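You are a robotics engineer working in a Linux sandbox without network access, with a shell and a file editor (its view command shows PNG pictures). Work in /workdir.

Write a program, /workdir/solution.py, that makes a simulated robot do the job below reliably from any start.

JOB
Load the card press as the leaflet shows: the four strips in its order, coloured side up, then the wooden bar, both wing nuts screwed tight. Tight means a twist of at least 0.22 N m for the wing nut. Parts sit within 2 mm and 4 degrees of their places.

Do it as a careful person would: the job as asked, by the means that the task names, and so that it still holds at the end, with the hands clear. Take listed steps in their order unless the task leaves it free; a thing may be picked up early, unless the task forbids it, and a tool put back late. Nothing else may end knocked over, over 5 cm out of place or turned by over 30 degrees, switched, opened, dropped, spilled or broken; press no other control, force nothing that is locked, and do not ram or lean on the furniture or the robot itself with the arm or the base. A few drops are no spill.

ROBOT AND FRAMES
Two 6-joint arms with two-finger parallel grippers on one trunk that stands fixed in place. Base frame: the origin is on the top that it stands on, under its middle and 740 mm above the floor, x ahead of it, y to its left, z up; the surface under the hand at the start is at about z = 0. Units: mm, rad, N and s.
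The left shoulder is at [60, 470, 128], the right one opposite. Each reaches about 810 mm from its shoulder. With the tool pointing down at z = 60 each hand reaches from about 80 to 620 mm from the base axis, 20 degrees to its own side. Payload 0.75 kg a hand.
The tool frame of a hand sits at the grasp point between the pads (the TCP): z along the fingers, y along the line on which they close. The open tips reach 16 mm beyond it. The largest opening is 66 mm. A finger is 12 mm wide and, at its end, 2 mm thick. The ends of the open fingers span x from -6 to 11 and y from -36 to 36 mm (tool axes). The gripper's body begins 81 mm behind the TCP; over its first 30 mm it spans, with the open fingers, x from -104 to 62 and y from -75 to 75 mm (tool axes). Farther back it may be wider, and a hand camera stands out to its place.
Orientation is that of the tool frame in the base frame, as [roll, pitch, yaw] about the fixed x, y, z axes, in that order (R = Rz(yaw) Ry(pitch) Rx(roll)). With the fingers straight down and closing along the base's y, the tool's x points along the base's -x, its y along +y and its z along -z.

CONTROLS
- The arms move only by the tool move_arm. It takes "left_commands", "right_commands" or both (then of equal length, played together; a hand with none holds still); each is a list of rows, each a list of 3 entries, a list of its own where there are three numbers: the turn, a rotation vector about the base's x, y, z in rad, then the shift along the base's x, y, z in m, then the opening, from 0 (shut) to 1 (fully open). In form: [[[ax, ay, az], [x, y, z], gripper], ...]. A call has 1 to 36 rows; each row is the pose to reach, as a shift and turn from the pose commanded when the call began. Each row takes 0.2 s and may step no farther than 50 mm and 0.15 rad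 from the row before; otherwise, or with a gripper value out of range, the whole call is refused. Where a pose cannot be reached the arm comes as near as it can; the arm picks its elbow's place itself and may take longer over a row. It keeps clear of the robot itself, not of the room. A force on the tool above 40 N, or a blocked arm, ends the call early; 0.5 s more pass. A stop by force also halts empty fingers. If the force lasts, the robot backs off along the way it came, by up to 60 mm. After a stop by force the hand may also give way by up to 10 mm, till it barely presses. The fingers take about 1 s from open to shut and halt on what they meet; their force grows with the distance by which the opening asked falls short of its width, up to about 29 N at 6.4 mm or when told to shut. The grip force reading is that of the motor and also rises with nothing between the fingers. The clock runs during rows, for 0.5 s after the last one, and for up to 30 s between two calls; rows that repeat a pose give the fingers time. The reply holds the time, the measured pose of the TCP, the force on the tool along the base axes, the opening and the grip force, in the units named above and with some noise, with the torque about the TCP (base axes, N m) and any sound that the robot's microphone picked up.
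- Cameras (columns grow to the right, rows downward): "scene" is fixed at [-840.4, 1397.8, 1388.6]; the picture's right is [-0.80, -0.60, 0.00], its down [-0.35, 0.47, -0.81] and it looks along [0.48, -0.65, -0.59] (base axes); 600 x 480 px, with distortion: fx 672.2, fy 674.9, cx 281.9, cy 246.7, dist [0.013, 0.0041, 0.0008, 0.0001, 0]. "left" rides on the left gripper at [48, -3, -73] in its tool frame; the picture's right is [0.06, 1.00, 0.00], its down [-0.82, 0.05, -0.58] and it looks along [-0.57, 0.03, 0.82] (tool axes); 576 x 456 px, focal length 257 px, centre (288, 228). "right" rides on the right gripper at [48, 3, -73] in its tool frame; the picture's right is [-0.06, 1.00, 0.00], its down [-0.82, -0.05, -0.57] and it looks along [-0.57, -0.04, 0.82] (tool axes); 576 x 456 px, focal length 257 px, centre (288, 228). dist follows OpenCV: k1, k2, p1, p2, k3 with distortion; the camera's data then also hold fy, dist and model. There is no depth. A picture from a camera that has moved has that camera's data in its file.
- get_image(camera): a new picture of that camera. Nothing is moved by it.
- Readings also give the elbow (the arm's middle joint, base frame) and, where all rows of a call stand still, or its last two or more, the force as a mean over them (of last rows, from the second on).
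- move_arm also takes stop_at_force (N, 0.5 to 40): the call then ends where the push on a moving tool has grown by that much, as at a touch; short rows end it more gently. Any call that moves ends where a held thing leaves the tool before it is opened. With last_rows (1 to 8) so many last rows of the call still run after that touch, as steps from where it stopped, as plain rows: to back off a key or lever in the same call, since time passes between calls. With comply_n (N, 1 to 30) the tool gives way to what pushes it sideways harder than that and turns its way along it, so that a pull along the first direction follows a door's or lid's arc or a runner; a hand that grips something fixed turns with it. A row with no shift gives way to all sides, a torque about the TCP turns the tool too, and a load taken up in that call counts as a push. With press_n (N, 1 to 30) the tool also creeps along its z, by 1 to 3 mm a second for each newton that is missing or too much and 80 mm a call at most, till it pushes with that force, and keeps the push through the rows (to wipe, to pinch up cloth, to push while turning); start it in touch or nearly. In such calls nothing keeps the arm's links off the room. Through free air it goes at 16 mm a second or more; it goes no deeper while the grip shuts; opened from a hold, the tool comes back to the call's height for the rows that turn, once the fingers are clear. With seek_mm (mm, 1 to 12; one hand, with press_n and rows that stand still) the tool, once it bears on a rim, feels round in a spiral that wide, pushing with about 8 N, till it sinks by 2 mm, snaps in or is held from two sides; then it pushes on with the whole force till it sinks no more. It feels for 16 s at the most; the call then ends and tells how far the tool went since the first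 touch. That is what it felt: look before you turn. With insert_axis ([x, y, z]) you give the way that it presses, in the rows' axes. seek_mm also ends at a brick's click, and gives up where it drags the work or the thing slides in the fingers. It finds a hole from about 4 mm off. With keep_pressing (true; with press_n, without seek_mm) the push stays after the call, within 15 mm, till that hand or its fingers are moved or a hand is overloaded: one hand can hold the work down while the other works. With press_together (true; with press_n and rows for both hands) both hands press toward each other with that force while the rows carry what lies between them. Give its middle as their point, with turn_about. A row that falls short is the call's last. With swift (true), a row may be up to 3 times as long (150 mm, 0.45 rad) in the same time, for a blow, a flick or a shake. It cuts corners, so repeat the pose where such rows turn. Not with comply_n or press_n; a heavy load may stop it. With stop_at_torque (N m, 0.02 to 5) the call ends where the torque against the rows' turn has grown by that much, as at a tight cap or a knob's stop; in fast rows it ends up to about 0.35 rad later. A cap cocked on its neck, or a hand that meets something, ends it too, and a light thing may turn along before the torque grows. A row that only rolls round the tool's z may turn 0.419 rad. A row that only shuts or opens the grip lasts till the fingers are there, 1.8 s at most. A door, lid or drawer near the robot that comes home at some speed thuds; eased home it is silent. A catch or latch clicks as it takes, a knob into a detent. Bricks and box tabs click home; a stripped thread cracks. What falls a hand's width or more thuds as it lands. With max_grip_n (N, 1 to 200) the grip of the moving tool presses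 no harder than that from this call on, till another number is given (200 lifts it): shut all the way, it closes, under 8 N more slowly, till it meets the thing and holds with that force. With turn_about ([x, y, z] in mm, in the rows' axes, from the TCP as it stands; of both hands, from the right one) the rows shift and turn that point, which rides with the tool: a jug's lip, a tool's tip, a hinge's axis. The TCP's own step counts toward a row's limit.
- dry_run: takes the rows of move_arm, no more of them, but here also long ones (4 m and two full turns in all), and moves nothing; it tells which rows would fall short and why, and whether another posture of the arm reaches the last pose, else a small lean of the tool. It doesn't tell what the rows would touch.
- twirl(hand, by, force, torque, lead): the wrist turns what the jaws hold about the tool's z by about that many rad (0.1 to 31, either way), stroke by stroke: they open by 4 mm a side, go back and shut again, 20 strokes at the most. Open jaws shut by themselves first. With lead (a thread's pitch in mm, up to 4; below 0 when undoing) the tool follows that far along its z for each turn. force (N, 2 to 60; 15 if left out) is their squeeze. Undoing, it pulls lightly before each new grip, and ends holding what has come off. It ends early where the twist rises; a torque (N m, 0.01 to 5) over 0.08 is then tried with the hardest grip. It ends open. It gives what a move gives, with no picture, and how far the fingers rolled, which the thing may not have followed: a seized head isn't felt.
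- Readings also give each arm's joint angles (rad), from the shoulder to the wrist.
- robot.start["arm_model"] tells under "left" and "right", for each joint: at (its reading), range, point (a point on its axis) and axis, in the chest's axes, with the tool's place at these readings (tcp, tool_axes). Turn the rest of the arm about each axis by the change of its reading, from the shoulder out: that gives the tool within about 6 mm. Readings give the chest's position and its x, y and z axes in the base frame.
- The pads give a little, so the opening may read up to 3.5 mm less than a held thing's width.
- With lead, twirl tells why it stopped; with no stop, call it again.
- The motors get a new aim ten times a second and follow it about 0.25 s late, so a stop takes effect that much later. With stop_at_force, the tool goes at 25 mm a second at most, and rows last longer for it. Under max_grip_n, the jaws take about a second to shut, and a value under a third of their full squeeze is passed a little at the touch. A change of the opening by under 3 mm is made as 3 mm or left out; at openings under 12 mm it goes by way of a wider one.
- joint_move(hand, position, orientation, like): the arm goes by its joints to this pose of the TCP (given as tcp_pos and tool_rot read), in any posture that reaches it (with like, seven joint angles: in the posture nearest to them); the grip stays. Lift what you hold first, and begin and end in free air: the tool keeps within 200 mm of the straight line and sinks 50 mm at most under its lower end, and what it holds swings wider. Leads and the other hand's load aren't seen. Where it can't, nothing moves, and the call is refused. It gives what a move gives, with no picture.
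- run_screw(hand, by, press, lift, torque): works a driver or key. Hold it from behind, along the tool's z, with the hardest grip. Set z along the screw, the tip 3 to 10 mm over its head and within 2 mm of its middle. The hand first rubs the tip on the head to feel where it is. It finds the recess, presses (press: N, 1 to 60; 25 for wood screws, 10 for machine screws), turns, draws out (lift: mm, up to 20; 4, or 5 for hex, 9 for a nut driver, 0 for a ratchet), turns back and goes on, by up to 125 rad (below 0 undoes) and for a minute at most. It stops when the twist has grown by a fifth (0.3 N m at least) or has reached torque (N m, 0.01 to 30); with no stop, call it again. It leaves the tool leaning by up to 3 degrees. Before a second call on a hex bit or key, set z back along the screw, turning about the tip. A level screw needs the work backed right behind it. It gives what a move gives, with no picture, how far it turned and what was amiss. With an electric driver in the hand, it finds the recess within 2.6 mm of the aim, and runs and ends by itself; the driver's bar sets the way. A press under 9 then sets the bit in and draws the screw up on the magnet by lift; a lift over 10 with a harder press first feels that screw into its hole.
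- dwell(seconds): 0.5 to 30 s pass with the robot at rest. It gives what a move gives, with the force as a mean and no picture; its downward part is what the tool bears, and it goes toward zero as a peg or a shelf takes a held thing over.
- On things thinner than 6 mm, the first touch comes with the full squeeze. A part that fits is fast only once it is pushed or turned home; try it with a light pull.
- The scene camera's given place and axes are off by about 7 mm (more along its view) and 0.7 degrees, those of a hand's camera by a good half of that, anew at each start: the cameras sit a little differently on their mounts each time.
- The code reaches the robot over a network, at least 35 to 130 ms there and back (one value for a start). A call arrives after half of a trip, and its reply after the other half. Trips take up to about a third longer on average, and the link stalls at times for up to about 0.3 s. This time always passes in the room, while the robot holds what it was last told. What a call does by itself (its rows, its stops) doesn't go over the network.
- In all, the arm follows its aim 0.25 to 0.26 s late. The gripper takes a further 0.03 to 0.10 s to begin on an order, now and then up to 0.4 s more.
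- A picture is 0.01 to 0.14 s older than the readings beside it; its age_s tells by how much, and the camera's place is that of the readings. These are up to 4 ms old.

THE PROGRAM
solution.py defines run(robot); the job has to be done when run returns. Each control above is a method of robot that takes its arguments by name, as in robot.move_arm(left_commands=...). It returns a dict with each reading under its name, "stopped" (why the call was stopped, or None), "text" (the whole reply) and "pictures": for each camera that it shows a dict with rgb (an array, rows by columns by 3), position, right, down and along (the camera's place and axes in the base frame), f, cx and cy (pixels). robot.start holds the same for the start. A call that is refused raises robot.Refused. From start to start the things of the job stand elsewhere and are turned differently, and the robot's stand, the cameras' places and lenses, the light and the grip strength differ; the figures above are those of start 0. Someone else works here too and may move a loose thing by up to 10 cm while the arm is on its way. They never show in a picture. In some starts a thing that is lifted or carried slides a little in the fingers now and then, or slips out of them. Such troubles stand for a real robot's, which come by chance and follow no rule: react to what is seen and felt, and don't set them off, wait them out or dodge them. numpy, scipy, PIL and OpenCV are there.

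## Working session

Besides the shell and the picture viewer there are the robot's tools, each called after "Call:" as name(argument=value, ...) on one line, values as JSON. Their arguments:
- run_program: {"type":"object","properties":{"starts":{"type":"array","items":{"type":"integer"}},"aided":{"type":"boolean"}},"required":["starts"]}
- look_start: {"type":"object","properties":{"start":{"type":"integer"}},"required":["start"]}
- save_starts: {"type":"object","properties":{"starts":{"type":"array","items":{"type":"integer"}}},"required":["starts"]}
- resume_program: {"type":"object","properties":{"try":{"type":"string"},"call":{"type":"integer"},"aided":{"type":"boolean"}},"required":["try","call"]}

Start 0 reads:
time_s: 0.0
left_tcp_pos: [332.5, 119.2, 223.0]
left_tool_rot: [3.124, -0.014, 3.136]
left_wrist_force: [0.7, -0.2, 0.0]
left_ft_torque: [0.01, 0.02, -0.02]
left_opening: 66.1
left_gripper_force: 0.2
left_joint angles: [0.911, 0.316, 0.0, 1.161, 0.0, 1.688, 0.904]
left_elbow: [152.0, 351.9, 395.0]
right_tcp_pos: [364.4, -202.8, 224.2]
right_tool_rot: [-3.129, -0.016, -3.136]
right_wrist_force: [0.7, 0.8, -0.5]
right_ft_torque: [0.0, 0.01, 0.01]
right_opening: 66.1
right_gripper_force: 0.1
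right_joint angles: [0.719, 0.169, 0.0, 1.367, 0.002, 1.627, 0.714]
right_elbow: [142.0, -398.1, 413.9]
chest position: [-0.1, -0.1, 127.9]
chest axes: [[1.0, 0.0, 0.0], [0.0, 1.0, 0.0], [0.0, 0.0, 1.0]]
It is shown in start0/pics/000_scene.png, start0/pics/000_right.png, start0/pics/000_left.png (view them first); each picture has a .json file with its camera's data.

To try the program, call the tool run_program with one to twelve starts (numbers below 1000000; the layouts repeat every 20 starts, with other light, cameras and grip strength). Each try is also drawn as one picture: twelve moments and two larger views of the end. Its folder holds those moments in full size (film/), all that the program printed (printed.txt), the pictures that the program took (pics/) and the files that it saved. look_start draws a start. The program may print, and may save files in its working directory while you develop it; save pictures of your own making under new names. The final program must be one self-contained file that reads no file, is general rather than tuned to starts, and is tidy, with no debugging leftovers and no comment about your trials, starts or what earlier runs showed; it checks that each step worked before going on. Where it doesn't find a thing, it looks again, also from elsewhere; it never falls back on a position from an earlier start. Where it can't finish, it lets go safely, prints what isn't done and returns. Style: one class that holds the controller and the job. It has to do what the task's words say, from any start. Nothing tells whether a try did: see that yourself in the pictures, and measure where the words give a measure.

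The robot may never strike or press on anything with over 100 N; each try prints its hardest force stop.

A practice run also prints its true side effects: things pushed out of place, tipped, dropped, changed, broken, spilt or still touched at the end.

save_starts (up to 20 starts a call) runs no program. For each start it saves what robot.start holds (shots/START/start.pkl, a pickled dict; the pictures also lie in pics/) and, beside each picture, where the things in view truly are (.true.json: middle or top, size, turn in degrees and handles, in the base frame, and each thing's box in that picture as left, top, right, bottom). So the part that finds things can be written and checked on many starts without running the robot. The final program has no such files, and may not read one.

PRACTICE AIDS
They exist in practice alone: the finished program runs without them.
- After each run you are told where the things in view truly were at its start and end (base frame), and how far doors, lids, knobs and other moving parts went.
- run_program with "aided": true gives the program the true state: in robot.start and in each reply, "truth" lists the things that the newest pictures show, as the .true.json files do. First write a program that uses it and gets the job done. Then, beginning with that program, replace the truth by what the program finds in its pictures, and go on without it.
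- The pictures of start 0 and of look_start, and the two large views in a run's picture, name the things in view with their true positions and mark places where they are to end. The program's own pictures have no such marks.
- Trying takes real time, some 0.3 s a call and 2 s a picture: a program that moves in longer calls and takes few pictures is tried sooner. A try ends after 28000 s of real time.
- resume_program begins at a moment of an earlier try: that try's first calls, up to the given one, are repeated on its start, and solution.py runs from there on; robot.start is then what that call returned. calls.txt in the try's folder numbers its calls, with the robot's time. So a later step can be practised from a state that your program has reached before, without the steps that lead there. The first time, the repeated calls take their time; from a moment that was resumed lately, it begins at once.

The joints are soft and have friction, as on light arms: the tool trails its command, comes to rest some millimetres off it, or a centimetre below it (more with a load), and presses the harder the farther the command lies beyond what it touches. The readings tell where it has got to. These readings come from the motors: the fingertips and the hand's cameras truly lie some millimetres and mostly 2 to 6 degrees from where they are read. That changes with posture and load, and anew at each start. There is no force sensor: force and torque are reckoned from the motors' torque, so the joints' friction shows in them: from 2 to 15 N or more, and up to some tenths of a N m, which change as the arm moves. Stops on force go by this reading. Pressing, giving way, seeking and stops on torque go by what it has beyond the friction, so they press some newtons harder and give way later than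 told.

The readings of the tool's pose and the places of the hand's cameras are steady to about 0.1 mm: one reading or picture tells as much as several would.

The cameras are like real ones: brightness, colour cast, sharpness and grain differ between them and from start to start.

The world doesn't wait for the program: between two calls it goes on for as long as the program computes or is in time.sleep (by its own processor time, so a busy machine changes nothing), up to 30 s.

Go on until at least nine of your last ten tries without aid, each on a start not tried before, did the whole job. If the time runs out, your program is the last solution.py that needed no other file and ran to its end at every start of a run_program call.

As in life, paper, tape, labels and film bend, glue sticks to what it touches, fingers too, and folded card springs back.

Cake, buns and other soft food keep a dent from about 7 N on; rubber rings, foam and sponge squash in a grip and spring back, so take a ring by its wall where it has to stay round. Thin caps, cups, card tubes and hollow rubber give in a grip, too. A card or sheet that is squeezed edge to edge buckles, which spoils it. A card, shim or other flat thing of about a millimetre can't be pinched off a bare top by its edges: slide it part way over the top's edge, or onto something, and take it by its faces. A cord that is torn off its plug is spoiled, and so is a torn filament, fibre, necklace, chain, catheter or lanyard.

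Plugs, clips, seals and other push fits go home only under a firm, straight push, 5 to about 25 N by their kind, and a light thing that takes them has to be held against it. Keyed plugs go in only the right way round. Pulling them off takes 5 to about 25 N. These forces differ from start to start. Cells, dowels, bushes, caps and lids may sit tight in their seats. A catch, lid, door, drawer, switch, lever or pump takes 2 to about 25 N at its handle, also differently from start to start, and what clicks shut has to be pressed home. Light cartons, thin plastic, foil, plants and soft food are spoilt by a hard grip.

```bash
cd /workdir; ls -laR . | head -50; cat start0/pics/*.json; nproc; free -g; python3 -c "import cv2, numpy, scipy; print(cv2.__version__, numpy.__version__, scipy.__version__)"
```

```text
.:
total 16
drwxr-xr-x  4 agent agent 4096 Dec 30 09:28 .
drwxr-xr-x 22 root  root  4096 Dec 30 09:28 ..
drwxr-xr-x  2 agent agent 4096 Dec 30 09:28 pics
drwxr-xr-x  3 agent agent 4096 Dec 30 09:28 start0

./pics:
total 8
drwxr-xr-x 2 agent agent 4096 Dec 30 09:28 .
drwxr-xr-x 4 agent agent 4096 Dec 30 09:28 ..

./start0:
total 12
drwxr-xr-x 3 agent agent 4096 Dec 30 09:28 .
drwxr-xr-x 4 agent agent 4096 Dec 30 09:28 ..
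drwxr-xr-x 2 agent agent 4096 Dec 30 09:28 pics

./start0/pics:
total 1072
drwxr-xr-x 2 agent agent   4096 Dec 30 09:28 .
drwxr-xr-x 3 agent agent   4096 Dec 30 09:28 ..
-rw-r--r-- 1 agent agent    195 Jan  1  1970 000_left.json
-rw-r--r-- 1 agent agent 384702 Jan  1  1970 000_left.png
-rw-r--r-- 1 agent agent    198 Jan  1  1970 000_right.json
-rw-r--r-- 1 agent agent 294479 Jan  1  1970 000_right.png
-rw-r--r-- 1 agent agent    271 Jan  1  1970 000_scene.json
-rw-r--r-- 1 agent agent 395521 Jan  1  1970 000_scene.png
{"position": [285.2, 114.8, 296.5], "right": [-0.0542, 0.9984, 0.0194], "down": [0.8258, 0.0339, 0.5628], "along": [0.5613, 0.0466, -0.8263], "f": 256.9, "cx": 288.0, "cy": 228.0, "age_s": 0.107}{"position": [317.6, -199.4, 297.3], "right": [0.0545, 0.9984, -0.0133], "down": [0.8271, -0.0377, 0.5609], "along": [0.5595, -0.0416, -0.8278], "f": 256.9, "cx": 288.0, "cy": 228.0, "age_s": 0.094}{"position": [-840.4, 1397.8, 1388.6], "right": [-0.8025, -0.5967, 0.0], "down": [-0.3499, 0.4706, -0.81], "along": [0.4833, -0.65, -0.5864], "f": 672.2, "cx": 281.9, "cy": 246.7, "fy": 674.9, "dist": [0.013, 0.0041, 0.0008, 0.0001, 0], "model": "radial", "age_s": 0.091}2
               total        used        free      shared  buff/cache   available
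Mem:               3           0           3           0           0           3
Swap:              0           0           0
4.12.0 2.3.5 1.16.1
```

View /workdir/start0/pics/000_scene.png

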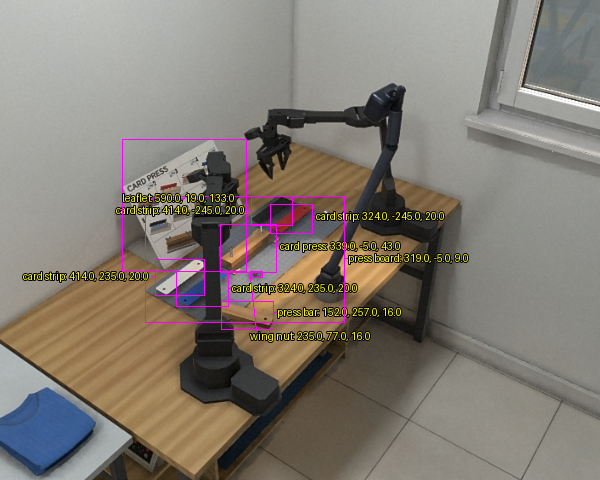

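View /workdir/start0/pics/000_right.png

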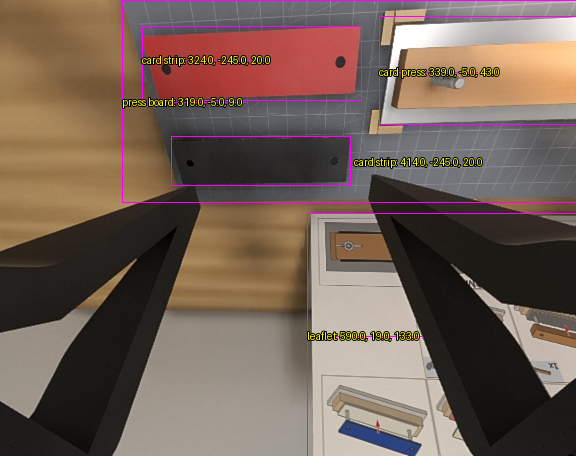

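View /workdir/start0/pics/000_left.png

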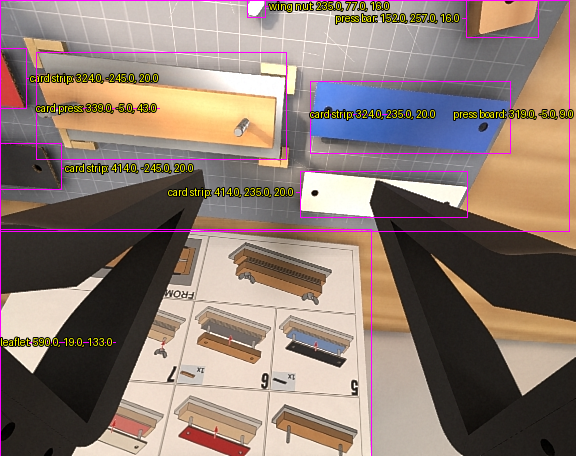

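Call:
save_starts(starts=[0,1,2,3,4,5,6,7,8,9,10,11,12,13,14,15,16,17,18,19])

```text
shots/0: start.pkl, pics/000_scene.true.json, pics/000_right.true.json, pics/000_left.true.json
shots/1: start.pkl, pics/000_scene.true.json, pics/000_right.true.json, pics/000_left.true.json
shots/2: start.pkl, pics/000_scene.true.json, pics/000_right.true.json, pics/000_left.true.json
shots/3: start.pkl, pics/000_scene.true.json, pics/000_right.true.json, pics/000_left.true.json
shots/4: start.pkl, pics/000_scene.true.json, pics/000_right.true.json, pics/000_left.true.json
shots/5: start.pkl, pics/000_scene.true.json, pics/000_right.true.json, pics/000_left.true.json
shots/6: start.pkl, pics/000_scene.true.json, pics/000_right.true.json, pics/000_left.true.json
shots/7: start.pkl, pics/000_scene.true.json, pics/000_right.true.json, pics/000_left.true.json
shots/8: start.pkl, pics/000_scene.true.json, pics/000_right.true.json, pics/000_left.true.json
shots/9: start.pkl, pics/000_scene.true.json, pics/000_right.true.json, pics/000_left.true.json
shots/10: start.pkl, pics/000_scene.true.json, pics/000_right.true.json, pics/000_left.true.json
shots/11: start.pkl, pics/000_scene.true.json, pics/000_right.true.json, pics/000_left.true.json
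shots/12: start.pkl, pics/000_scene.true.json, pics/000_right.true.json, pics/000_left.true.json
shots/13: start.pkl, pics/000_scene.true.json, pics/000_right.true.json, pics/000_left.true.json
shots/14: start.pkl, pics/000_scene.true.json, pics/000_right.true.json, pics/000_left.true.json
shots/15: start.pkl, pics/000_scene.true.json, pics/000_right.true.json, pics/000_left.true.json
shots/16: start.pkl, pics/000_scene.true.json, pics/000_right.true.json, pics/000_left.true.json
shots/17: start.pkl, pics/000_scene.true.json, pics/000_right.true.json, pics/000_left.true.json
shots/18: start.pkl, pics/000_scene.true.json, pics/000_right.true.json, pics/000_left.true.json
shots/19: start.pkl, pics/000_scene.true.json, pics/000_right.true.json, pics/000_left.true.json
```

Call:
look_start(start=1)

```text
time_s: 0.0
left_tcp_pos: [324.6, 140.1, 223.7]
left_tool_rot: [3.124, -0.014, 3.138]
left_wrist_force: [-0.5, -0.4, -0.5]
left_ft_torque: [-0.01, -0.01, -0.02]
left_opening: 66.0
left_gripper_force: 0.0
left_joint angles: [0.895, 0.236, 0.0, 1.278, 0.002, 1.651, 0.89]
left_elbow: [139.9, 369.9, 406.1]
right_tcp_pos: [327.4, -128.7, 223.9]
right_tool_rot: [-3.126, -0.014, -3.135]
right_wrist_force: [-0.2, 0.0, 0.1]
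right_ft_torque: [0.02, 0.01, 0.05]
right_opening: 66.0
right_gripper_force: 0.1
right_joint angles: [0.906, 0.274, 0.0, 1.22, 0.002, 1.669, 0.897]
right_elbow: [146.2, -360.9, 401.2]
chest position: [-0.0, 0.1, 128.1]
chest axes: [[1.0, 0.0, 0.0], [0.0, 1.0, 0.0], [0.0, 0.0, 1.0]]
pictures: runs/002_start1/pics/000_scene.png, runs/002_start1/pics/000_right.png, runs/002_start1/pics/000_left.png
```

```bash
cd /workdir; ls -R shots/0; cat shots/0/pics/000_scene.true.json; echo; cat shots/0/pics/000_left.true.json; echo; python3 -c "
import pickle
s=pickle.load(open('shots/0/start.pkl','rb'))
for k,v in s.items():
    if k=='pictures':
        for c,p in v.items():
            print(c,{kk:(vv if kk!='rgb' else vv.shape) for kk,vv in p.items()})
    else: print(k,repr(v))
"
```

```text
shots/0:
pics
start.pkl

shots/0/pics:
000_left.json
000_left.png
000_left.true.json
000_right.json
000_right.png
000_right.true.json
000_scene.json
000_scene.png
000_scene.true.json
{"time_s": 0.0, "things": [{"name": "card strip", "centre": [324.0, -245.0, 20.0], "size": [190.0, 50.0, 3.0], "yaw": -90.0, "tilt": 0, "foot_top_z": [18.0, 21.0], "box": [270, 204, 312, 233]}, {"name": "card strip", "centre": [414.0, 235.0, 20.0], "size": [190.0, 50.0, 3.0], "yaw": -90.0, "tilt": 0, "foot_top_z": [18.0, 21.0], "box": [155, 259, 204, 295]}, {"name": "card strip", "centre": [324.0, 235.0, 20.0], "size": [190.0, 50.0, 3.0], "yaw": -90.0, "tilt": 0, "foot_top_z": [18.0, 21.0], "box": [176, 271, 228, 306]}, {"name": "card strip", "centre": [414.0, -245.0, 20.0], "size": [190.0, 50.0, 3.0], "yaw": -90.0, "tilt": 0, "foot_top_z": [18.0, 21.0], "box": [251, 196, 292, 225]}, {"name": "press bar", "centre": [152.0, 257.0, 16.0], "size": [200.0, 42.0, 18.0], "yaw": -162.0, "tilt": 4, "foot_top_z": [0.0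, 32.0], "box": [221, 301, 273, 329]}, {"name": "wing nut", "centre": [235.0, 77.0, 16.0], "size": [41.0, 16.0, 20.0], "yaw": 24.0, "tilt": 90, "foot_top_z": [8.0, 24.0], "box": [250, 271, 262, 277]}, {"name": "card press", "centre": [339.0, -5.0, 43.0], "size": [230.0, 80.0, 69.0], "yaw": -90.0, "tilt": 0, "foot_top_z": [8.0, 77.0], "box": [220, 224, 276, 272]}, {"name": "press board", "centre": [319.0, -5.0, 9.0], "size": [700.0, 300.0, 18.0], "yaw": -90.0, "tilt": 0, "foot_top_z": [0.0, 18.0], "box": [145, 196, 344, 322]}, {"name": "leaflet", "centre": [590.0, 19.0, 133.0], "size": [420.0, 193.0, 265.0], "yaw": -91.0, "tilt": 0, "foot_top_z": [0.0, 265.0], "box": [122, 139, 246, 271]}]}
{"time_s": 0.0, "things": [{"name": "card strip", "centre": [324.0, -245.0, 20.0], "size": [190.0, 50.0, 3.0], "yaw": -90.0, "tilt": 0, "foot_top_z": [18.0, 21.0], "box": [0, 48, 26, 108]}, {"name": "card strip", "centre": [414.0, 235.0, 20.0], "size": [190.0, 50.0, 3.0], "yaw": -90.0, "tilt": 0, "foot_top_z": [18.0, 21.0], "box": [300, 171, 467, 217]}, {"name": "card strip", "centre": [324.0, 235.0, 20.0], "size": [190.0, 50.0, 3.0], "yaw": -90.0, "tilt": 0, "foot_top_z": [18.0, 21.0], "box": [310, 81, 510, 153]}, {"name": "card strip", "centre": [414.0, -245.0, 20.0], "size": [190.0, 50.0, 3.0], "yaw": -90.0, "tilt": 0, "foot_top_z": [18.0, 21.0], "box": [0, 143, 61, 189]}, {"name": "press bar", "centre": [152.0, 257.0, 16.0], "size": [200.0, 42.0, 18.0], "yaw": -162.0, "tilt": 4, "foot_top_z": [0.0, 32.0], "box": [466, 0, 538, 37]}, {"name": "wing nut", "centre": [235.0, 77.0, 16.0], "size": [41.0, 16.0, 20.0], "yaw": 24.0, "tilt": 90, "foot_top_z": [8.0, 24.0], "box": [247, 0, 265, 17]}, {"name": "card press", "centre": [339.0, -5.0, 43.0], "size": [230.0, 80.0, 69.0], "yaw": -90.0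, "tilt": 0, "foot_top_z": [8.0, 77.0], "box": [36, 52, 286, 159]}, {"name": "press board", "centre": [319.0, -5.0, 9.0], "size": [700.0, 300.0, 18.0], "yaw": -90.0, "tilt": 0, "foot_top_z": [0.0, 18.0], "box": [0, 0, 569, 231]}, {"name": "leaflet", "centre": [590.0, 19.0, 133.0], "size": [420.0, 193.0, 265.0], "yaw": -91.0, "tilt": 0, "foot_top_z": [0.0, 265.0], "box": [0, 229, 371, 456]}]}
stopped None
text 'time_s: 0.0\nleft_tcp_pos: [332.5, 119.2, 223.0]\nleft_tool_rot: [3.124, -0.014, 3.136]\nleft_wrist_force: [0.7, -0.2, 0.0]\nleft_ft_torque: [0.01, 0.02, -0.02]\nleft_opening: 66.1\nleft_gripper_force: 0.2\nleft_joint angles: [0.911, 0.316, 0.0, 1.161, 0.0, 1.688, 0.904]\nleft_elbow: [152.0, 351.9, 395.0]\nright_tcp_pos: [364.4, -202.8, 224.2]\nright_tool_rot: [-3.129, -0.016, -3.136]\nright_wrist_force: [0.7, 0.8, -0.5]\nright_ft_torque: [0.0, 0.01, 0.01]\nright_opening: 66.1\nright_gripper_force: 0.1\nright_joint angles: [0.719, 0.169, 0.0, 1.367, 0.002, 1.627, 0.714]\nright_elbow: [142.0, -398.1, 413.9]\nchest position: [-0.1, -0.1, 127.9]\nchest axes: [[1.0, 0.0, 0.0], [0.0, 1.0, 0.0], [0.0, 0.0, 1.0]]'
time_s 0.0
left_tcp_pos [332.5, 119.2, 223.0]
left_tool_rot [3.124, -0.014, 3.136]
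left_wrist_force [0.7, -0.2, 0.0]
left_ft_torque [0.01, 0.02, -0.02]
left_opening 66.1
left_gripper_force 0.2
left_joint angles [0.911, 0.316, 0.0, 1.161, 0.0, 1.688, 0.904]
left_elbow [152.0, 351.9, 395.0]
right_tcp_pos [364.4, -202.8, 224.2]
right_tool_rot [-3.129, -0.016, -3.136]
right_wrist_force [0.7, 0.8, -0.5]
right_ft_torque [0.0, 0.01, 0.01]
right_opening 66.1
right_gripper_force 0.1
right_joint angles [0.719, 0.169, 0.0, 1.367, 0.002, 1.627, 0.714]
right_elbow [142.0, -398.1, 413.9]
chest position [-0.1, -0.1, 127.9]
chest axes [[1.0, 0.0, 0.0], [0.0, 1.0, 0.0], [0.0, 0.0, 1.0]]
scene {'position': array([-840.4, 1397.8, 1388.6]), 'right': array([-0.8025, -0.5967,  0.    ]), 'down': array([-0.3499,  0.4706, -0.81  ]), 'along': array([ 0.4833, -0.65  , -0.5864]), 'f': 672.2, 'cx': 281.9, 'cy': 246.7, 'fy': 674.9, 'dist': array([0.013 , 0.0041, 0.0008, 0.0001, 0.    ]), 'model': 'radial', 'age_s': 0.091, 'rgb': (480, 600, 3)}
right {'position': array([ 317.6, -199.4,  297.3]), 'right': array([ 0.0545,  0.9984, -0.0133]), 'down': array([ 0.8271, -0.0377,  0.5609]), 'along': array([ 0.5595, -0.0416, -0.8278]), 'f': 256.9, 'cx': 288.0, 'cy': 228.0, 'age_s': 0.094, 'rgb': (456, 576, 3)}
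left {'position': array([285.2, 114.8, 296.5]), 'right': array([-0.0542,  0.9984,  0.0194]), 'down': array([0.8258, 0.0339, 0.5628]), 'along': array([ 0.5613,  0.0466, -0.8263]), 'f': 256.9, 'cx': 288.0, 'cy': 228.0, 'age_s': 0.107, 'rgb': (456, 576, 3)}
arm_model {'left': {'at': [0.91071, 0.31573, 0.0, 1.16134, 0.00017, 1.68773, 0.90391], 'range': [[-3.05433, 3.05433], [-1.81514, 1.22173], [0.0, 0.0], [0.03491, 3.10669], [-3.05433, 3.05433], [-1.8326, 2.19911], [-3.05433, 3.05433]], 'point': [[60.0, 470.0, -48.0], [60.0, 470.0, 0.0], [60.0, 470.0, 0.0], [151.8, 351.7, 266.7], [273.9, 194.4, 285.5], [335.0, 115.8, 294.8], [333.5, 117.7, 190.1]], 'axis': [[0.0, 0.0, -1.0], [0.79, 0.6132, 0.0], [0.0, 0.0, 0.0], [0.79, 0.6132, 0.0], [-0.6105, 0.7865, -0.0937], [0.79, 0.6132, -0.0002], [0.0144, -0.0182, 0.9997]], 'slides': [False, False, False, False, False, False, False], 'tcp': [332.2, 119.4, 95.1], 'tool_axes': [[-0.9999, 0.0059, 0.0137], [0.0061, 0.9998, 0.0181], [-0.0136, 0.0182, -0.9997]]}, 'right': {'at': [0.71977, 0.16965, 0.0, 1.36729, 0.0014, 1.62595, 0.71419], 'range': [[-3.05433, 3.05433], [-1.81514, 1.22173], [0.0, 0.0], [0.03491, 3.10669], [-3.05433, 3.05433], [-1.8326, 2.19911], [-3.05433, 3.05433]], 'point': [[60.0, -470.0, -48.0], [60.0, -470.0, 0.0], [60.0, -470.0, 0.0], [142.2, -397.9, 285.7], [292.5, -266.1, 292.4], [367.7, -200.3, 295.8], [365.9, -201.6, 191.1]], 'axis': [[0.0, 0.0, 1.0], [-0.6592, 0.752, 0.0], [0.0, 0.0, 0.0], [-0.6592, 0.752, 0.0], [0.7515, 0.6588, 0.0339], [-0.6592, 0.7519, 0.0013], [-0.0169, -0.0131, -0.9998]], 'slides': [False, False, False, False, False, False, False], 'tcp': [364.4, -202.9, 96.1], 'tool_axes': [[-0.9999, -0.0048, 0.0162], [-0.005, 0.9999, -0.013], [-0.0161, -0.0131, -0.9998]]}}
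```

View /workdir/runs/002_start1/pics/000_scene.png

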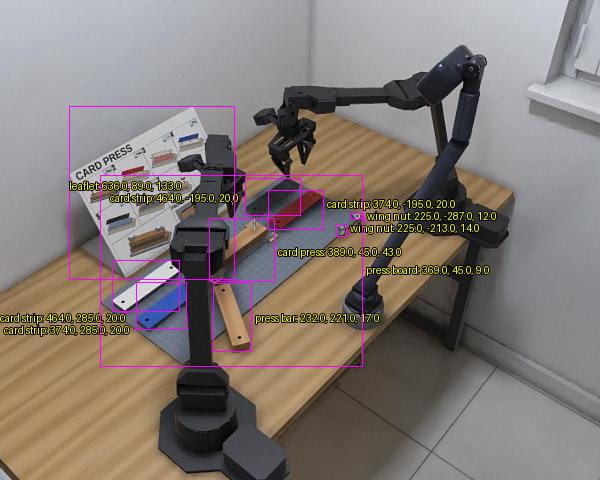

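```bash
cd /workdir; cat > tab.py <<'E'
import json,glob,pickle
for s in range(20):
    th={}
    for c in ['scene','left','right']:
        for t in json.load(open(f'shots/{s}/pics/000_{c}.true.json'))['things']:
            th[(t['name'],tuple(t['centre']))]=t
    p=pickle.load(open(f'shots/{s}/start.pkl','rb'))
    print('---',s,p['left_tcp_pos'],p['right_tcp_pos'],p['pictures']['scene']['position'],p['pictures']['left']['f'],p['pictures']['right']['f'], p['arm_model']['left']['point'][0])
    for k in sorted(th):
        t=th[k]; print('  ',t['name'],t['centre'],t['size'],t['yaw'],t['tilt'],t['foot_top_z'],{a:b for a,b in t.items() if a not in('name','centre','size','yaw','tilt','foot_top_z','box')} or '')
E
python3 tab.py
```

```text
--- 0 [332.5, 119.2, 223.0] [364.4, -202.8, 224.2] [-840.4 1397.8 1388.6] 256.9 256.9 [60.0, 470.0, -48.0]
   card press [339.0, -5.0, 43.0] [230.0, 80.0, 69.0] -90.0 0 [8.0, 77.0] 
   card strip [324.0, -245.0, 20.0] [190.0, 50.0, 3.0] -90.0 0 [18.0, 21.0] 
   card strip [324.0, 235.0, 20.0] [190.0, 50.0, 3.0] -90.0 0 [18.0, 21.0] 
   card strip [414.0, -245.0, 20.0] [190.0, 50.0, 3.0] -90.0 0 [18.0, 21.0] 
   card strip [414.0, 235.0, 20.0] [190.0, 50.0, 3.0] -90.0 0 [18.0, 21.0] 
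   leaflet [590.0, 19.0, 133.0] [420.0, 193.0, 265.0] -91.0 0 [0.0, 265.0] 
   press bar [152.0, 257.0, 16.0] [200.0, 42.0, 18.0] -162.0 4 [0.0, 32.0] 
   press board [319.0, -5.0, 9.0] [700.0, 300.0, 18.0] -90.0 0 [0.0, 18.0] 
   wing nut [235.0, 77.0, 16.0] [41.0, 16.0, 20.0] 24.0 90 [8.0, 24.0] 
--- 1 [324.6, 140.1, 223.7] [327.4, -128.7, 223.9] [-583.7  968.  1232.2] 256.9 256.9 [60.0, 470.0, -48.0]
   card press [389.0, 45.0, 43.0] [230.0, 80.0, 69.0] -90.0 0 [8.0, 77.0] 
   card strip [374.0, -195.0, 20.0] [190.0, 50.0, 3.0] -90.0 0 [18.0, 21.0] 
   card strip [374.0, 285.0, 20.0] [190.0, 50.0, 3.0] -90.0 0 [18.0, 21.0] 
   card strip [464.0, -195.0, 20.0] [190.0, 50.0, 3.0] -90.0 0 [18.0, 21.0] 
   card strip [464.0, 285.0, 20.0] [190.0, 50.0, 3.0] -90.0 0 [18.0, 21.0] 
   leaflet [636.0, 89.0, 133.0] [420.0, 193.0, 265.0] -90.0 0 [0.0, 265.0] 
   press bar [232.0, 221.0, 17.0] [200.0, 42.0, 18.0] 148.0 0 [8.0, 26.0] 
   press board [369.0, 45.0, 9.0] [700.0, 300.0, 18.0] -90.0 0 [0.0, 18.0] 
   wing nut [225.0, -287.0, 12.0] [41.0, 16.0, 20.0] 25.0 136 [-5.0, 30.0] 
   wing nut [225.0, -213.0, 14.0] [41.0, 16.0, 20.0] 146.0 124 [0.0, 28.0] 
--- 2 [321.6, 267.9, 261.0] [346.6, -57.3, 222.2] [-413.9 1098.1 1322.2] 256.9 256.9 [60.0, 470.0, -48.0]
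   card press [339.0, 95.0, 43.0] [230.0, 80.0, 69.0] -90.0 0 [8.0, 77.0] 
   card strip [324.0, -145.0, 20.0] [190.0, 50.0, 3.0] -90.0 0 [18.0, 21.0] 
   card strip [324.0, 335.0, 20.0] [190.0, 50.0, 3.0] -90.0 0 [18.0, 21.0] 
   card strip [414.0, -145.0, 20.0] [190.0, 50.0, 3.0] -90.0 0 [18.0, 21.0] 
   card strip [414.0, 335.0, 20.0] [190.0, 50.0, 3.0] -90.0 0 [18.0, 21.0] 
   leaflet [584.0, 76.0, 133.0] [420.0, 193.0, 265.0] -89.0 0 [0.0, 265.0] 
   press bar [151.0, 272.0, 16.0] [200.0, 42.0, 18.0] -173.0 4 [0.0, 32.0] 
   press board [319.0, 95.0, 9.0] [700.0, 300.0, 18.0] -90.0 0 [0.0, 18.0] 
   wing nut [226.0, -167.0, 16.0] [41.0, 16.0, 20.0] -165.0 90 [8.0, 24.0] 
   wing nut [257.0, -244.0, 16.0] [41.0, 16.0, 20.0] 19.0 90 [8.0, 24.0] 
--- 3 [331.8, 120.2, 223.0] [314.8, -160.1, 277.8] [-440.5  965.9 1338.8] 256.9 256.9 [60.0, 470.0, -48.0]
   card press [339.0, -5.0, 43.0] [230.0, 80.0, 69.0] -90.0 0 [8.0, 77.0] 
   card strip [324.0, -245.0, 20.0] [190.0, 50.0, 3.0] -90.0 0 [18.0, 21.0] 
   card strip [324.0, 235.0, 20.0] [190.0, 50.0, 3.0] -90.0 0 [18.0, 21.0] 
   card strip [414.0, -245.0, 20.0] [190.0, 50.0, 3.0] -90.0 0 [18.0, 21.0] 
   card strip [414.0, 235.0, 20.0] [190.0, 50.0, 3.0] -90.0 0 [18.0, 21.0] 
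   leaflet [589.0, -5.0, 133.0] [420.0, 193.0, 265.0] -90.0 0 [0.0, 265.0] 
   press bar [171.0, 221.0, 17.0] [200.0, 42.0, 18.0] 161.0 0 [8.0, 26.0] 
   press board [319.0, -5.0, 9.0] [700.0, 300.0, 18.0] -90.0 0 [0.0, 18.0] 
   wing nut [159.0, -280.0, 9.0] [41.0, 16.0, 20.0] -151.0 110 [-7.0, 25.0] 
   wing nut [186.0, -166.0, 16.0] [41.0, 16.0, 20.0] 160.0 90 [8.0, 24.0] 
--- 4 [317.2, 156.4, 249.5] [270.2, -99.6, 269.9] [-164.2  916.5 1010.5] 256.9 256.9 [60.0, 470.0, -48.0]
   card press [389.0, 45.0, 43.0] [230.0, 80.0, 69.0] -90.0 0 [8.0, 77.0] 
   card strip [374.0, -195.0, 20.0] [190.0, 50.0, 3.0] -90.0 0 [18.0, 21.0] 
   card strip [374.0, 285.0, 20.0] [190.0, 50.0, 3.0] -90.0 0 [18.0, 21.0] 
   card strip [464.0, -195.0, 20.0] [190.0, 50.0, 3.0] -90.0 0 [18.0, 21.0] 
   card strip [464.0, 285.0, 20.0] [190.0, 50.0, 3.0] -90.0 0 [18.0, 21.0] 
   leaflet [641.0, 157.0, 133.0] [420.0, 193.0, 265.0] -91.0 0 [0.0, 265.0] 
   press bar [268.0, 252.0, 17.0] [200.0, 42.0, 18.0] 69.0 0 [8.0, 26.0] 
   press board [369.0, 45.0, 9.0] [700.0, 300.0, 18.0] -90.0 0 [0.0, 18.0] 
   wing nut [131.0, -275.0, 8.0] [41.0, 16.0, 20.0] 98.0 90 [0.0, 16.0] 
   wing nut [280.0, -40.0, 16.0] [41.0, 16.0, 20.0] 160.0 90 [8.0, 24.0] 
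--- 5 [320.2, 150.6, 257.5] [314.8, -158.6, 223.9] [-705.9  882.4 1315.1] 256.9 256.9 [60.0, 470.0, -48.0]
   card press [339.0, -5.0, 43.0] [230.0, 80.0, 69.0] -90.0 0 [8.0, 77.0] 
   card strip [324.0, -245.0, 20.0] [190.0, 50.0, 3.0] -90.0 0 [18.0, 21.0] 
   card strip [324.0, 235.0, 20.0] [190.0, 50.0, 3.0] -90.0 0 [18.0, 21.0] 
   card strip [414.0, -245.0, 20.0] [190.0, 50.0, 3.0] -90.0 0 [18.0, 21.0] 
   card strip [414.0, 235.0, 20.0] [190.0, 50.0, 3.0] -90.0 0 [18.0, 21.0] 
   leaflet [595.0, 5.0, 133.0] [420.0, 193.0, 265.0] -90.0 0 [0.0, 265.0] 
   press bar [197.0, 255.0, 17.0] [200.0, 42.0, 18.0] -80.0 0 [8.0, 26.0] 
   press board [319.0, -5.0, 9.0] [700.0, 300.0, 18.0] -90.0 0 [0.0, 18.0] 
   wing nut [80.0, -279.0, 8.0] [41.0, 16.0, 20.0] 130.0 90 [0.0, 16.0] 
   wing nut [211.0, -8.0, 16.0] [41.0, 16.0, 20.0] -87.0 90 [8.0, 24.0] 
--- 6 [327.1, 132.9, 261.3] [322.3, -142.7, 247.9] [-518.6  966.4 1343.8] 256.9 256.9 [60.0, 470.0, -48.0]
   card press [239.0, -5.0, 43.0] [230.0, 80.0, 69.0] -90.0 0 [8.0, 77.0] 
   card strip [224.0, -245.0, 20.0] [190.0, 50.0, 3.0] -90.0 0 [18.0, 21.0] 
   card strip [224.0, 235.0, 20.0] [190.0, 50.0, 3.0] -90.0 0 [18.0, 21.0] 
   card strip [314.0, -245.0, 20.0] [190.0, 50.0, 3.0] -90.0 0 [18.0, 21.0] 
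   card strip [314.0, 235.0, 20.0] [190.0, 50.0, 3.0] -90.0 0 [18.0, 21.0] 
   leaflet [499.0, 16.0, 133.0] [420.0, 193.0, 265.0] -90.0 0 [0.0, 265.0] 
   press bar [73.0, 239.0, 17.0] [200.0, 42.0, 18.0] -49.0 0 [8.0, 26.0] 
   press board [219.0, -5.0, 9.0] [700.0, 300.0, 18.0] -90.0 0 [0.0, 18.0] 
   wing nut [122.0, -249.0, 16.0] [41.0, 16.0, 20.0] -16.0 90 [8.0, 24.0] 
   wing nut [163.0, -318.0, 16.0] [41.0, 16.0, 20.0] -61.0 90 [8.0, 24.0] 
--- 7 [327.7, 130.4, 249.2] [318.1, -151.2, 223.6] [-123.9 -299.3 1370.6] 256.9 256.9 [60.0, 470.0, -48.0]
   card press [339.0, -5.0, 43.0] [230.0, 80.0, 69.0] -90.0 0 [8.0, 77.0] 
   card strip [324.0, -245.0, 20.0] [190.0, 50.0, 3.0] -90.0 0 [18.0, 21.0] 
   card strip [324.0, 235.0, 20.0] [190.0, 50.0, 3.0] -90.0 0 [18.0, 21.0] 
   card strip [414.0, -245.0, 20.0] [190.0, 50.0, 3.0] -90.0 0 [18.0, 21.0] 
   card strip [414.0, 235.0, 20.0] [190.0, 50.0, 3.0] -90.0 0 [18.0, 21.0] 
   leaflet [595.0, -29.0, 133.0] [420.0, 193.0, 265.0] -89.0 0 [0.0, 265.0] 
   press bar [200.0, 235.0, 17.0] [200.0, 42.0, 18.0] -56.0 0 [8.0, 26.0] 
   press board [319.0, -5.0, 9.0] [700.0, 300.0, 18.0] -90.0 0 [0.0, 18.0] 
   wing nut [99.0, -285.0, 8.0] [41.0, 16.0, 20.0] 35.0 90 [0.0, 16.0] 
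   wing nut [211.0, -173.0, 16.0] [41.0, 16.0, 20.0] 36.0 90 [8.0, 24.0] 
--- 8 [345.0, 72.7, 222.6] [312.0, -163.8, 224.2] [-137.6  582.6  808.7] 256.9 256.9 [60.0, 470.0, -48.0]
   card press [239.0, -5.0, 43.0] [230.0, 80.0, 69.0] -90.0 0 [8.0, 77.0] 
   card strip [224.0, -245.0, 20.0] [190.0, 50.0, 3.0] -90.0 0 [18.0, 21.0] 
   card strip [224.0, 235.0, 20.0] [190.0, 50.0, 3.0] -90.0 0 [18.0, 21.0] 
   card strip [314.0, -245.0, 20.0] [190.0, 50.0, 3.0] -90.0 0 [18.0, 21.0] 
   card strip [314.0, 235.0, 20.0] [190.0, 50.0, 3.0] -90.0 0 [18.0, 21.0] 
   leaflet [493.0, 14.0, 133.0] [420.0, 193.0, 265.0] -88.0 0 [0.0, 265.0] 
   press bar [57.0, 215.0, 16.0] [200.0, 42.0, 18.0] -152.0 4 [0.0, 32.0] 
   press board [219.0, -5.0, 9.0] [700.0, 300.0, 18.0] -90.0 0 [0.0, 18.0] 
   wing nut [61.0, -307.0, 10.0] [41.0, 16.0, 20.0] -45.0 122 [-6.0, 27.0] 
   wing nut [72.0, -219.0, 16.0] [41.0, 16.0, 20.0] -13.0 90 [8.0, 24.0] 
--- 9 [340.6, 91.7, 253.0] [312.0, -163.8, 246.2] [-496.7  713.5  904.1] 256.9 256.9 [60.0, 470.0, -48.0]
   card press [339.0, -5.0, 43.0] [230.0, 80.0, 69.0] -90.0 0 [8.0, 77.0] 
   card strip [324.0, -245.0, 20.0] [190.0, 50.0, 3.0] -90.0 0 [18.0, 21.0] 
   card strip [324.0, 235.0, 20.0] [190.0, 50.0, 3.0] -90.0 0 [18.0, 21.0] 
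   card strip [414.0, -245.0, 20.0] [190.0, 50.0, 3.0] -90.0 0 [18.0, 21.0] 
   card strip [414.0, 235.0, 20.0] [190.0, 50.0, 3.0] -90.0 0 [18.0, 21.0] 
   leaflet [589.0, -5.0, 133.0] [420.0, 193.0, 265.0] -90.0 0 [0.0, 265.0] 
   press bar [151.0, 253.0, 16.0] [200.0, 42.0, 18.0] 179.0 4 [0.0, 32.0] 
   press board [319.0, -5.0, 9.0] [700.0, 300.0, 18.0] -90.0 0 [0.0, 18.0] 
   wing nut [203.0, -345.0, 16.0] [41.0, 16.0, 20.0] -150.0 90 [8.0, 24.0] 
   wing nut [217.0, -255.0, 16.0] [41.0, 16.0, 20.0] -173.0 90 [8.0, 24.0] 
--- 10 [334.8, 110.2, 223.0] [358.2, -213.1, 224.3] [-349.8  538.1 1157. ] 256.9 256.9 [60.0, 470.0, -48.0]
   card press [239.0, -5.0, 43.0] [230.0, 80.0, 69.0] -90.0 0 [8.0, 77.0] 
   card strip [224.0, -245.0, 20.0] [190.0, 50.0, 3.0] -90.0 0 [18.0, 21.0] 
   card strip [224.0, 235.0, 20.0] [190.0, 50.0, 3.0] -90.0 0 [18.0, 21.0] 
   card strip [314.0, -245.0, 20.0] [190.0, 50.0, 3.0] -90.0 0 [18.0, 21.0] 
   card strip [314.0, 235.0, 20.0] [190.0, 50.0, 3.0] -90.0 0 [18.0, 21.0] 
   leaflet [491.0, -2.0, 133.0] [420.0, 193.0, 265.0] -91.0 0 [0.0, 265.0] 
   press bar [119.0, 253.0, 17.0] [200.0, 42.0, 18.0] -79.0 0 [8.0, 26.0] 
   press board [219.0, -5.0, 9.0] [700.0, 300.0, 18.0] -90.0 0 [0.0, 18.0] 
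   wing nut [81.0, 122.0, 16.0] [41.0, 16.0, 20.0] -2.0 90 [8.0, 24.0] 
   wing nut [156.0, -368.0, 8.0] [41.0, 16.0, 20.0] -166.0 90 [-6.0, 21.0] 
--- 11 [324.2, 138.7, 223.6] [338.1, -94.7, 223.1] [ 47.1 555.  917.2] 256.9 256.9 [60.0, 470.0, -48.0]
   card press [389.0, 45.0, 43.0] [230.0, 80.0, 69.0] -90.0 0 [8.0, 77.0] 
   card strip [374.0, -195.0, 20.0] [190.0, 50.0, 3.0] -90.0 0 [18.0, 21.0] 
   card strip [374.0, 285.0, 20.0] [190.0, 50.0, 3.0] -90.0 0 [18.0, 21.0] 
   card strip [464.0, -195.0, 20.0] [190.0, 50.0, 3.0] -90.0 0 [18.0, 21.0] 
   card strip [464.0, 285.0, 20.0] [190.0, 50.0, 3.0] -90.0 0 [18.0, 21.0] 
   leaflet [641.0, 55.0, 133.0] [420.0, 193.0, 265.0] -88.0 0 [0.0, 265.0] 
   press bar [235.0, 309.0, 17.0] [200.0, 42.0, 18.0] -74.0 0 [8.0, 26.0] 
   press board [369.0, 45.0, 9.0] [700.0, 300.0, 18.0] -90.0 0 [0.0, 18.0] 
   wing nut [206.0, -327.0, 8.0] [41.0, 16.0, 20.0] -170.0 90 [0.0, 16.0] 
   wing nut [248.0, -189.0, 16.0] [41.0, 16.0, 20.0] 144.0 90 [8.0, 24.0] 
--- 12 [328.2, 131.0, 266.6] [312.8, -162.6, 224.0] [-513.9  772.3  825.8] 256.9 256.9 [60.0, 470.0, -48.0]
   card press [339.0, -5.0, 43.0] [230.0, 80.0, 69.0] -90.0 0 [8.0, 77.0] 
   card strip [324.0, -245.0, 20.0] [190.0, 50.0, 3.0] -90.0 0 [18.0, 21.0] 
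   card strip [324.0, 235.0, 20.0] [190.0, 50.0, 3.0] -90.0 0 [18.0, 21.0] 
   card strip [414.0, -245.0, 20.0] [190.0, 50.0, 3.0] -90.0 0 [18.0, 21.0] 
   card strip [414.0, 235.0, 20.0] [190.0, 50.0, 3.0] -90.0 0 [18.0, 21.0] 
   leaflet [589.0, -17.0, 133.0] [420.0, 193.0, 265.0] -91.0 0 [0.0, 265.0] 
   press bar [158.0, 207.0, 16.0] [200.0, 42.0, 18.0] 29.0 4 [0.0, 32.0] 
   press board [319.0, -5.0, 9.0] [700.0, 300.0, 18.0] -90.0 0 [0.0, 18.0] 
   wing nut [196.0, -138.0, 16.0] [41.0, 16.0, 20.0] -71.0 90 [8.0, 24.0] 
   wing nut [249.0, -331.0, 16.0] [41.0, 16.0, 20.0] 150.0 90 [8.0, 24.0] 
--- 13 [352.9, 224.0, 245.2] [344.4, -70.0, 222.7] [-341.6 -579.3  427.1] 256.9 256.9 [60.0, 470.0, -48.0]
   card press [339.0, 95.0, 43.0] [230.0, 80.0, 69.0] -90.0 0 [8.0, 77.0] 
   card strip [324.0, -145.0, 20.0] [190.0, 50.0, 3.0] -90.0 0 [18.0, 21.0] 
   card strip [324.0, 335.0, 20.0] [190.0, 50.0, 3.0] -90.0 0 [18.0, 21.0] 
   card strip [414.0, -145.0, 20.0] [190.0, 50.0, 3.0] -90.0 0 [18.0, 21.0] 
   card strip [414.0, 335.0, 20.0] [190.0, 50.0, 3.0] -90.0 0 [18.0, 21.0] 
   leaflet [591.0, 101.0, 133.0] [420.0, 193.0, 265.0] -88.0 0 [0.0, 265.0] 
   press bar [142.0, 278.0, 15.0] [200.0, 42.0, 18.0] 8.0 4 [0.0, 31.0] 
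   press board [319.0, 95.0, 9.0] [700.0, 300.0, 18.0] -90.0 0 [0.0, 18.0] 
   wing nut [180.0, -80.0, 16.0] [41.0, 16.0, 20.0] 151.0 90 [8.0, 24.0] 
   wing nut [195.0, -251.0, 16.0] [41.0, 16.0, 20.0] 62.0 90 [8.0, 24.0] 
--- 14 [321.2, 147.8, 223.8] [275.4, -83.1, 258.1] [-311.   579.3  607.1] 256.9 256.9 [60.0, 470.0, -48.0]
   card press [339.0, 45.0, 43.0] [230.0, 80.0, 69.0] -90.0 0 [8.0, 77.0] 
   card strip [324.0, -195.0, 20.0] [190.0, 50.0, 3.0] -90.0 0 [18.0, 21.0] 
   card strip [324.0, 285.0, 20.0] [190.0, 50.0, 3.0] -90.0 0 [18.0, 21.0] 
   card strip [414.0, -195.0, 20.0] [190.0, 50.0, 3.0] -90.0 0 [18.0, 21.0] 
   card strip [414.0, 285.0, 20.0] [190.0, 50.0, 3.0] -90.0 0 [18.0, 21.0] 
   leaflet [584.0, 22.0, 133.0] [420.0, 193.0, 265.0] -90.0 0 [0.0, 265.0] 
   press bar [200.0, 289.0, 17.0] [200.0, 42.0, 18.0] -66.0 0 [8.0, 26.0] 
   press board [319.0, 45.0, 9.0] [700.0, 300.0, 18.0] -90.0 0 [0.0, 18.0] 
   wing nut [180.0, -112.0, 16.0] [41.0, 16.0, 20.0] 122.0 90 [8.0, 24.0] 
   wing nut [233.0, -330.0, 8.0] [41.0, 16.0, 20.0] 139.0 90 [0.0, 16.0] 
--- 15 [324.7, 137.5, 223.8] [364.5, -203.3, 224.1] [-177.7  420.6  910. ] 256.9 256.9 [60.0, 470.0, -48.0]
   card press [239.0, -5.0, 43.0] [230.0, 80.0, 69.0] -90.0 0 [8.0, 77.0] 
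   card strip [224.0, -245.0, 20.0] [190.0, 50.0, 3.0] -90.0 0 [18.0, 21.0] 
   card strip [224.0, 235.0, 20.0] [190.0, 50.0, 3.0] -90.0 0 [18.0, 21.0] 
   card strip [314.0, -245.0, 20.0] [190.0, 50.0, 3.0] -90.0 0 [18.0, 21.0] 
   card strip [314.0, 235.0, 20.0] [190.0, 50.0, 3.0] -90.0 0 [18.0, 21.0] 
   leaflet [489.0, -5.0, 133.0] [420.0, 193.0, 265.0] -90.0 0 [0.0, 265.0] 
   press bar [139.0, 235.0, 17.0] [200.0, 42.0, 18.0] -90.0 0 [8.0, 26.0] 
   press board [219.0, -5.0, 9.0] [700.0, 300.0, 18.0] -90.0 0 [0.0, 18.0] 
   wing nut [92.0, -276.0, 16.0] [41.0, 16.0, 20.0] -3.0 90 [8.0, 24.0] 
   wing nut [143.0, -5.0, 16.0] [41.0, 16.0, 20.0] -79.0 90 [8.0, 24.0] 
--- 16 [339.1, 96.0, 222.9] [317.3, -155.3, 267.5] [-119.8  597.2  801.9] 256.9 256.9 [60.0, 470.0, -48.0]
   card press [239.0, -5.0, 43.0] [230.0, 80.0, 69.0] -90.0 0 [8.0, 77.0] 
   card strip [224.0, -245.0, 20.0] [190.0, 50.0, 3.0] -90.0 0 [18.0, 21.0] 
   card strip [224.0, 235.0, 20.0] [190.0, 50.0, 3.0] -90.0 0 [18.0, 21.0] 
   card strip [314.0, -245.0, 20.0] [190.0, 50.0, 3.0] -90.0 0 [18.0, 21.0] 
   card strip [314.0, 235.0, 20.0] [190.0, 50.0, 3.0] -90.0 0 [18.0, 21.0] 
   leaflet [487.0, -6.0, 133.0] [420.0, 193.0, 265.0] -88.0 0 [0.0, 265.0] 
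   press bar [71.0, 252.0, 17.0] [200.0, 42.0, 18.0] -34.0 0 [8.0, 26.0] 
   press board [219.0, -5.0, 9.0] [700.0, 300.0, 18.0] -90.0 0 [0.0, 18.0] 
   wing nut [73.0, -316.0, 16.0] [41.0, 16.0, 20.0] 0.0 90 [8.0, 24.0] 
   wing nut [110.0, -202.0, 16.0] [41.0, 16.0, 20.0] -44.0 90 [8.0, 24.0] 
--- 17 [437.1, 363.5, 224.6] [285.6, -28.7, 243.2] [ -42.   820.7 1146.2] 256.9 256.9 [60.0, 470.0, -48.0]
   card press [339.0, 95.0, 43.0] [230.0, 80.0, 69.0] -90.0 0 [8.0, 77.0] 
   card strip [324.0, -145.0, 20.0] [190.0, 50.0, 3.0] -90.0 0 [18.0, 21.0] 
   card strip [324.0, 335.0, 20.0] [190.0, 50.0, 3.0] -90.0 0 [18.0, 21.0] 
   card strip [414.0, -145.0, 20.0] [190.0, 50.0, 3.0] -90.0 0 [18.0, 21.0] 
   card strip [414.0, 335.0, 20.0] [190.0, 50.0, 3.0] -90.0 0 [18.0, 21.0] 
   leaflet [595.0, 96.0, 133.0] [420.0, 193.0, 265.0] -91.0 0 [0.0, 265.0] 
   press bar [140.0, 250.0, 15.0] [200.0, 42.0, 18.0] 180.0 4 [0.0, 30.0] 
   press board [319.0, 95.0, 9.0] [700.0, 300.0, 18.0] -90.0 0 [0.0, 18.0] 
   wing nut [199.0, -163.0, 16.0] [41.0, 16.0, 20.0] -84.0 90 [8.0, 24.0] 
   wing nut [249.0, -250.0, 16.0] [41.0, 16.0, 20.0] 45.0 90 [8.0, 24.0] 
--- 18 [340.3, 91.7, 222.9] [329.1, -125.4, 223.3] [-476.5  867.  1410.4] 256.9 256.9 [60.0, 470.0, -48.0]
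   card press [339.0, -5.0, 43.0] [230.0, 80.0, 69.0] -90.0 0 [8.0, 77.0] 
   card strip [324.0, -245.0, 20.0] [190.0, 50.0, 3.0] -90.0 0 [18.0, 21.0] 
   card strip [324.0, 235.0, 20.0] [190.0, 50.0, 3.0] -90.0 0 [18.0, 21.0] 
   card strip [414.0, -245.0, 20.0] [190.0, 50.0, 3.0] -90.0 0 [18.0, 21.0] 
   card strip [414.0, 235.0, 20.0] [190.0, 50.0, 3.0] -90.0 0 [18.0, 21.0] 
   leaflet [591.0, -9.0, 133.0] [420.0, 193.0, 265.0] -92.0 0 [0.0, 265.0] 
   press bar [192.0, 262.0, 17.0] [200.0, 42.0, 18.0] -100.0 0 [8.0, 26.0] 
   press board [319.0, -5.0, 9.0] [700.0, 300.0, 18.0] -90.0 0 [0.0, 18.0] 
   wing nut [235.0, -8.0, 16.0] [41.0, 16.0, 20.0] 41.0 90 [8.0, 24.0] 
   wing nut [237.0, -316.0, 16.0] [41.0, 16.0, 20.0] -173.0 90 [8.0, 24.0] 
--- 19 [286.6, 20.0, 221.9] [349.6, -334.1, 265.8] [-251.3 -508.6  815.4] 256.9 256.9 [60.0, 470.0, -48.0]
   card press [339.0, -55.0, 43.0] [230.0, 80.0, 69.0] -90.0 0 [8.0, 77.0] 
   card strip [324.0, -295.0, 20.0] [190.0, 50.0, 3.0] -90.0 0 [18.0, 21.0] 
   card strip [324.0, 185.0, 20.0] [190.0, 50.0, 3.0] -90.0 0 [18.0, 21.0] 
   card strip [414.0, -295.0, 20.0] [190.0, 50.0, 3.0] -90.0 0 [18.0, 21.0] 
   card strip [414.0, 185.0, 20.0] [190.0, 50.0, 3.0] -90.0 0 [18.0, 21.0] 
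   leaflet [593.0, -66.0, 133.0] [420.0, 193.0, 265.0] -89.0 0 [0.0, 265.0] 
   press bar [141.0, 199.0, 15.0] [200.0, 42.0, 18.0] -23.0 4 [0.0, 31.0] 
   press board [319.0, -55.0, 9.0] [700.0, 300.0, 18.0] -90.0 0 [0.0, 18.0] 
   wing nut [192.0, -386.0, 16.0] [41.0, 16.0, 20.0] -100.0 90 [8.0, 24.0] 
   wing nut [240.0, -49.0, 16.0] [41.0, 16.0, 20.0] 169.0 90 [8.0, 24.0] 
```

```bash
cd /workdir; mkdir -p v; cat > mont.py <<'E'
import pickle,cv2,numpy as np
for c in ['scene','left','right']:
  for b in range(0,20,6):
    ims=[]
    for s in range(b,b+6):
        p=pickle.load(open(f'shots/{s%20}/start.pkl','rb'))
        im=p['pictures'][c]['rgb'][:,:,::-1].copy()
        cv2.putText(im,str(s),(5,25),0,0.8,(0,255,0),2)
        ims.append(im)
    cv2.imwrite(f'v/m_{c}_{b}.png',np.vstack([np.hstack(ims[:3]),np.hstack(ims[3:])]))
E
python3 mont.py
```

```text
(no output)
```

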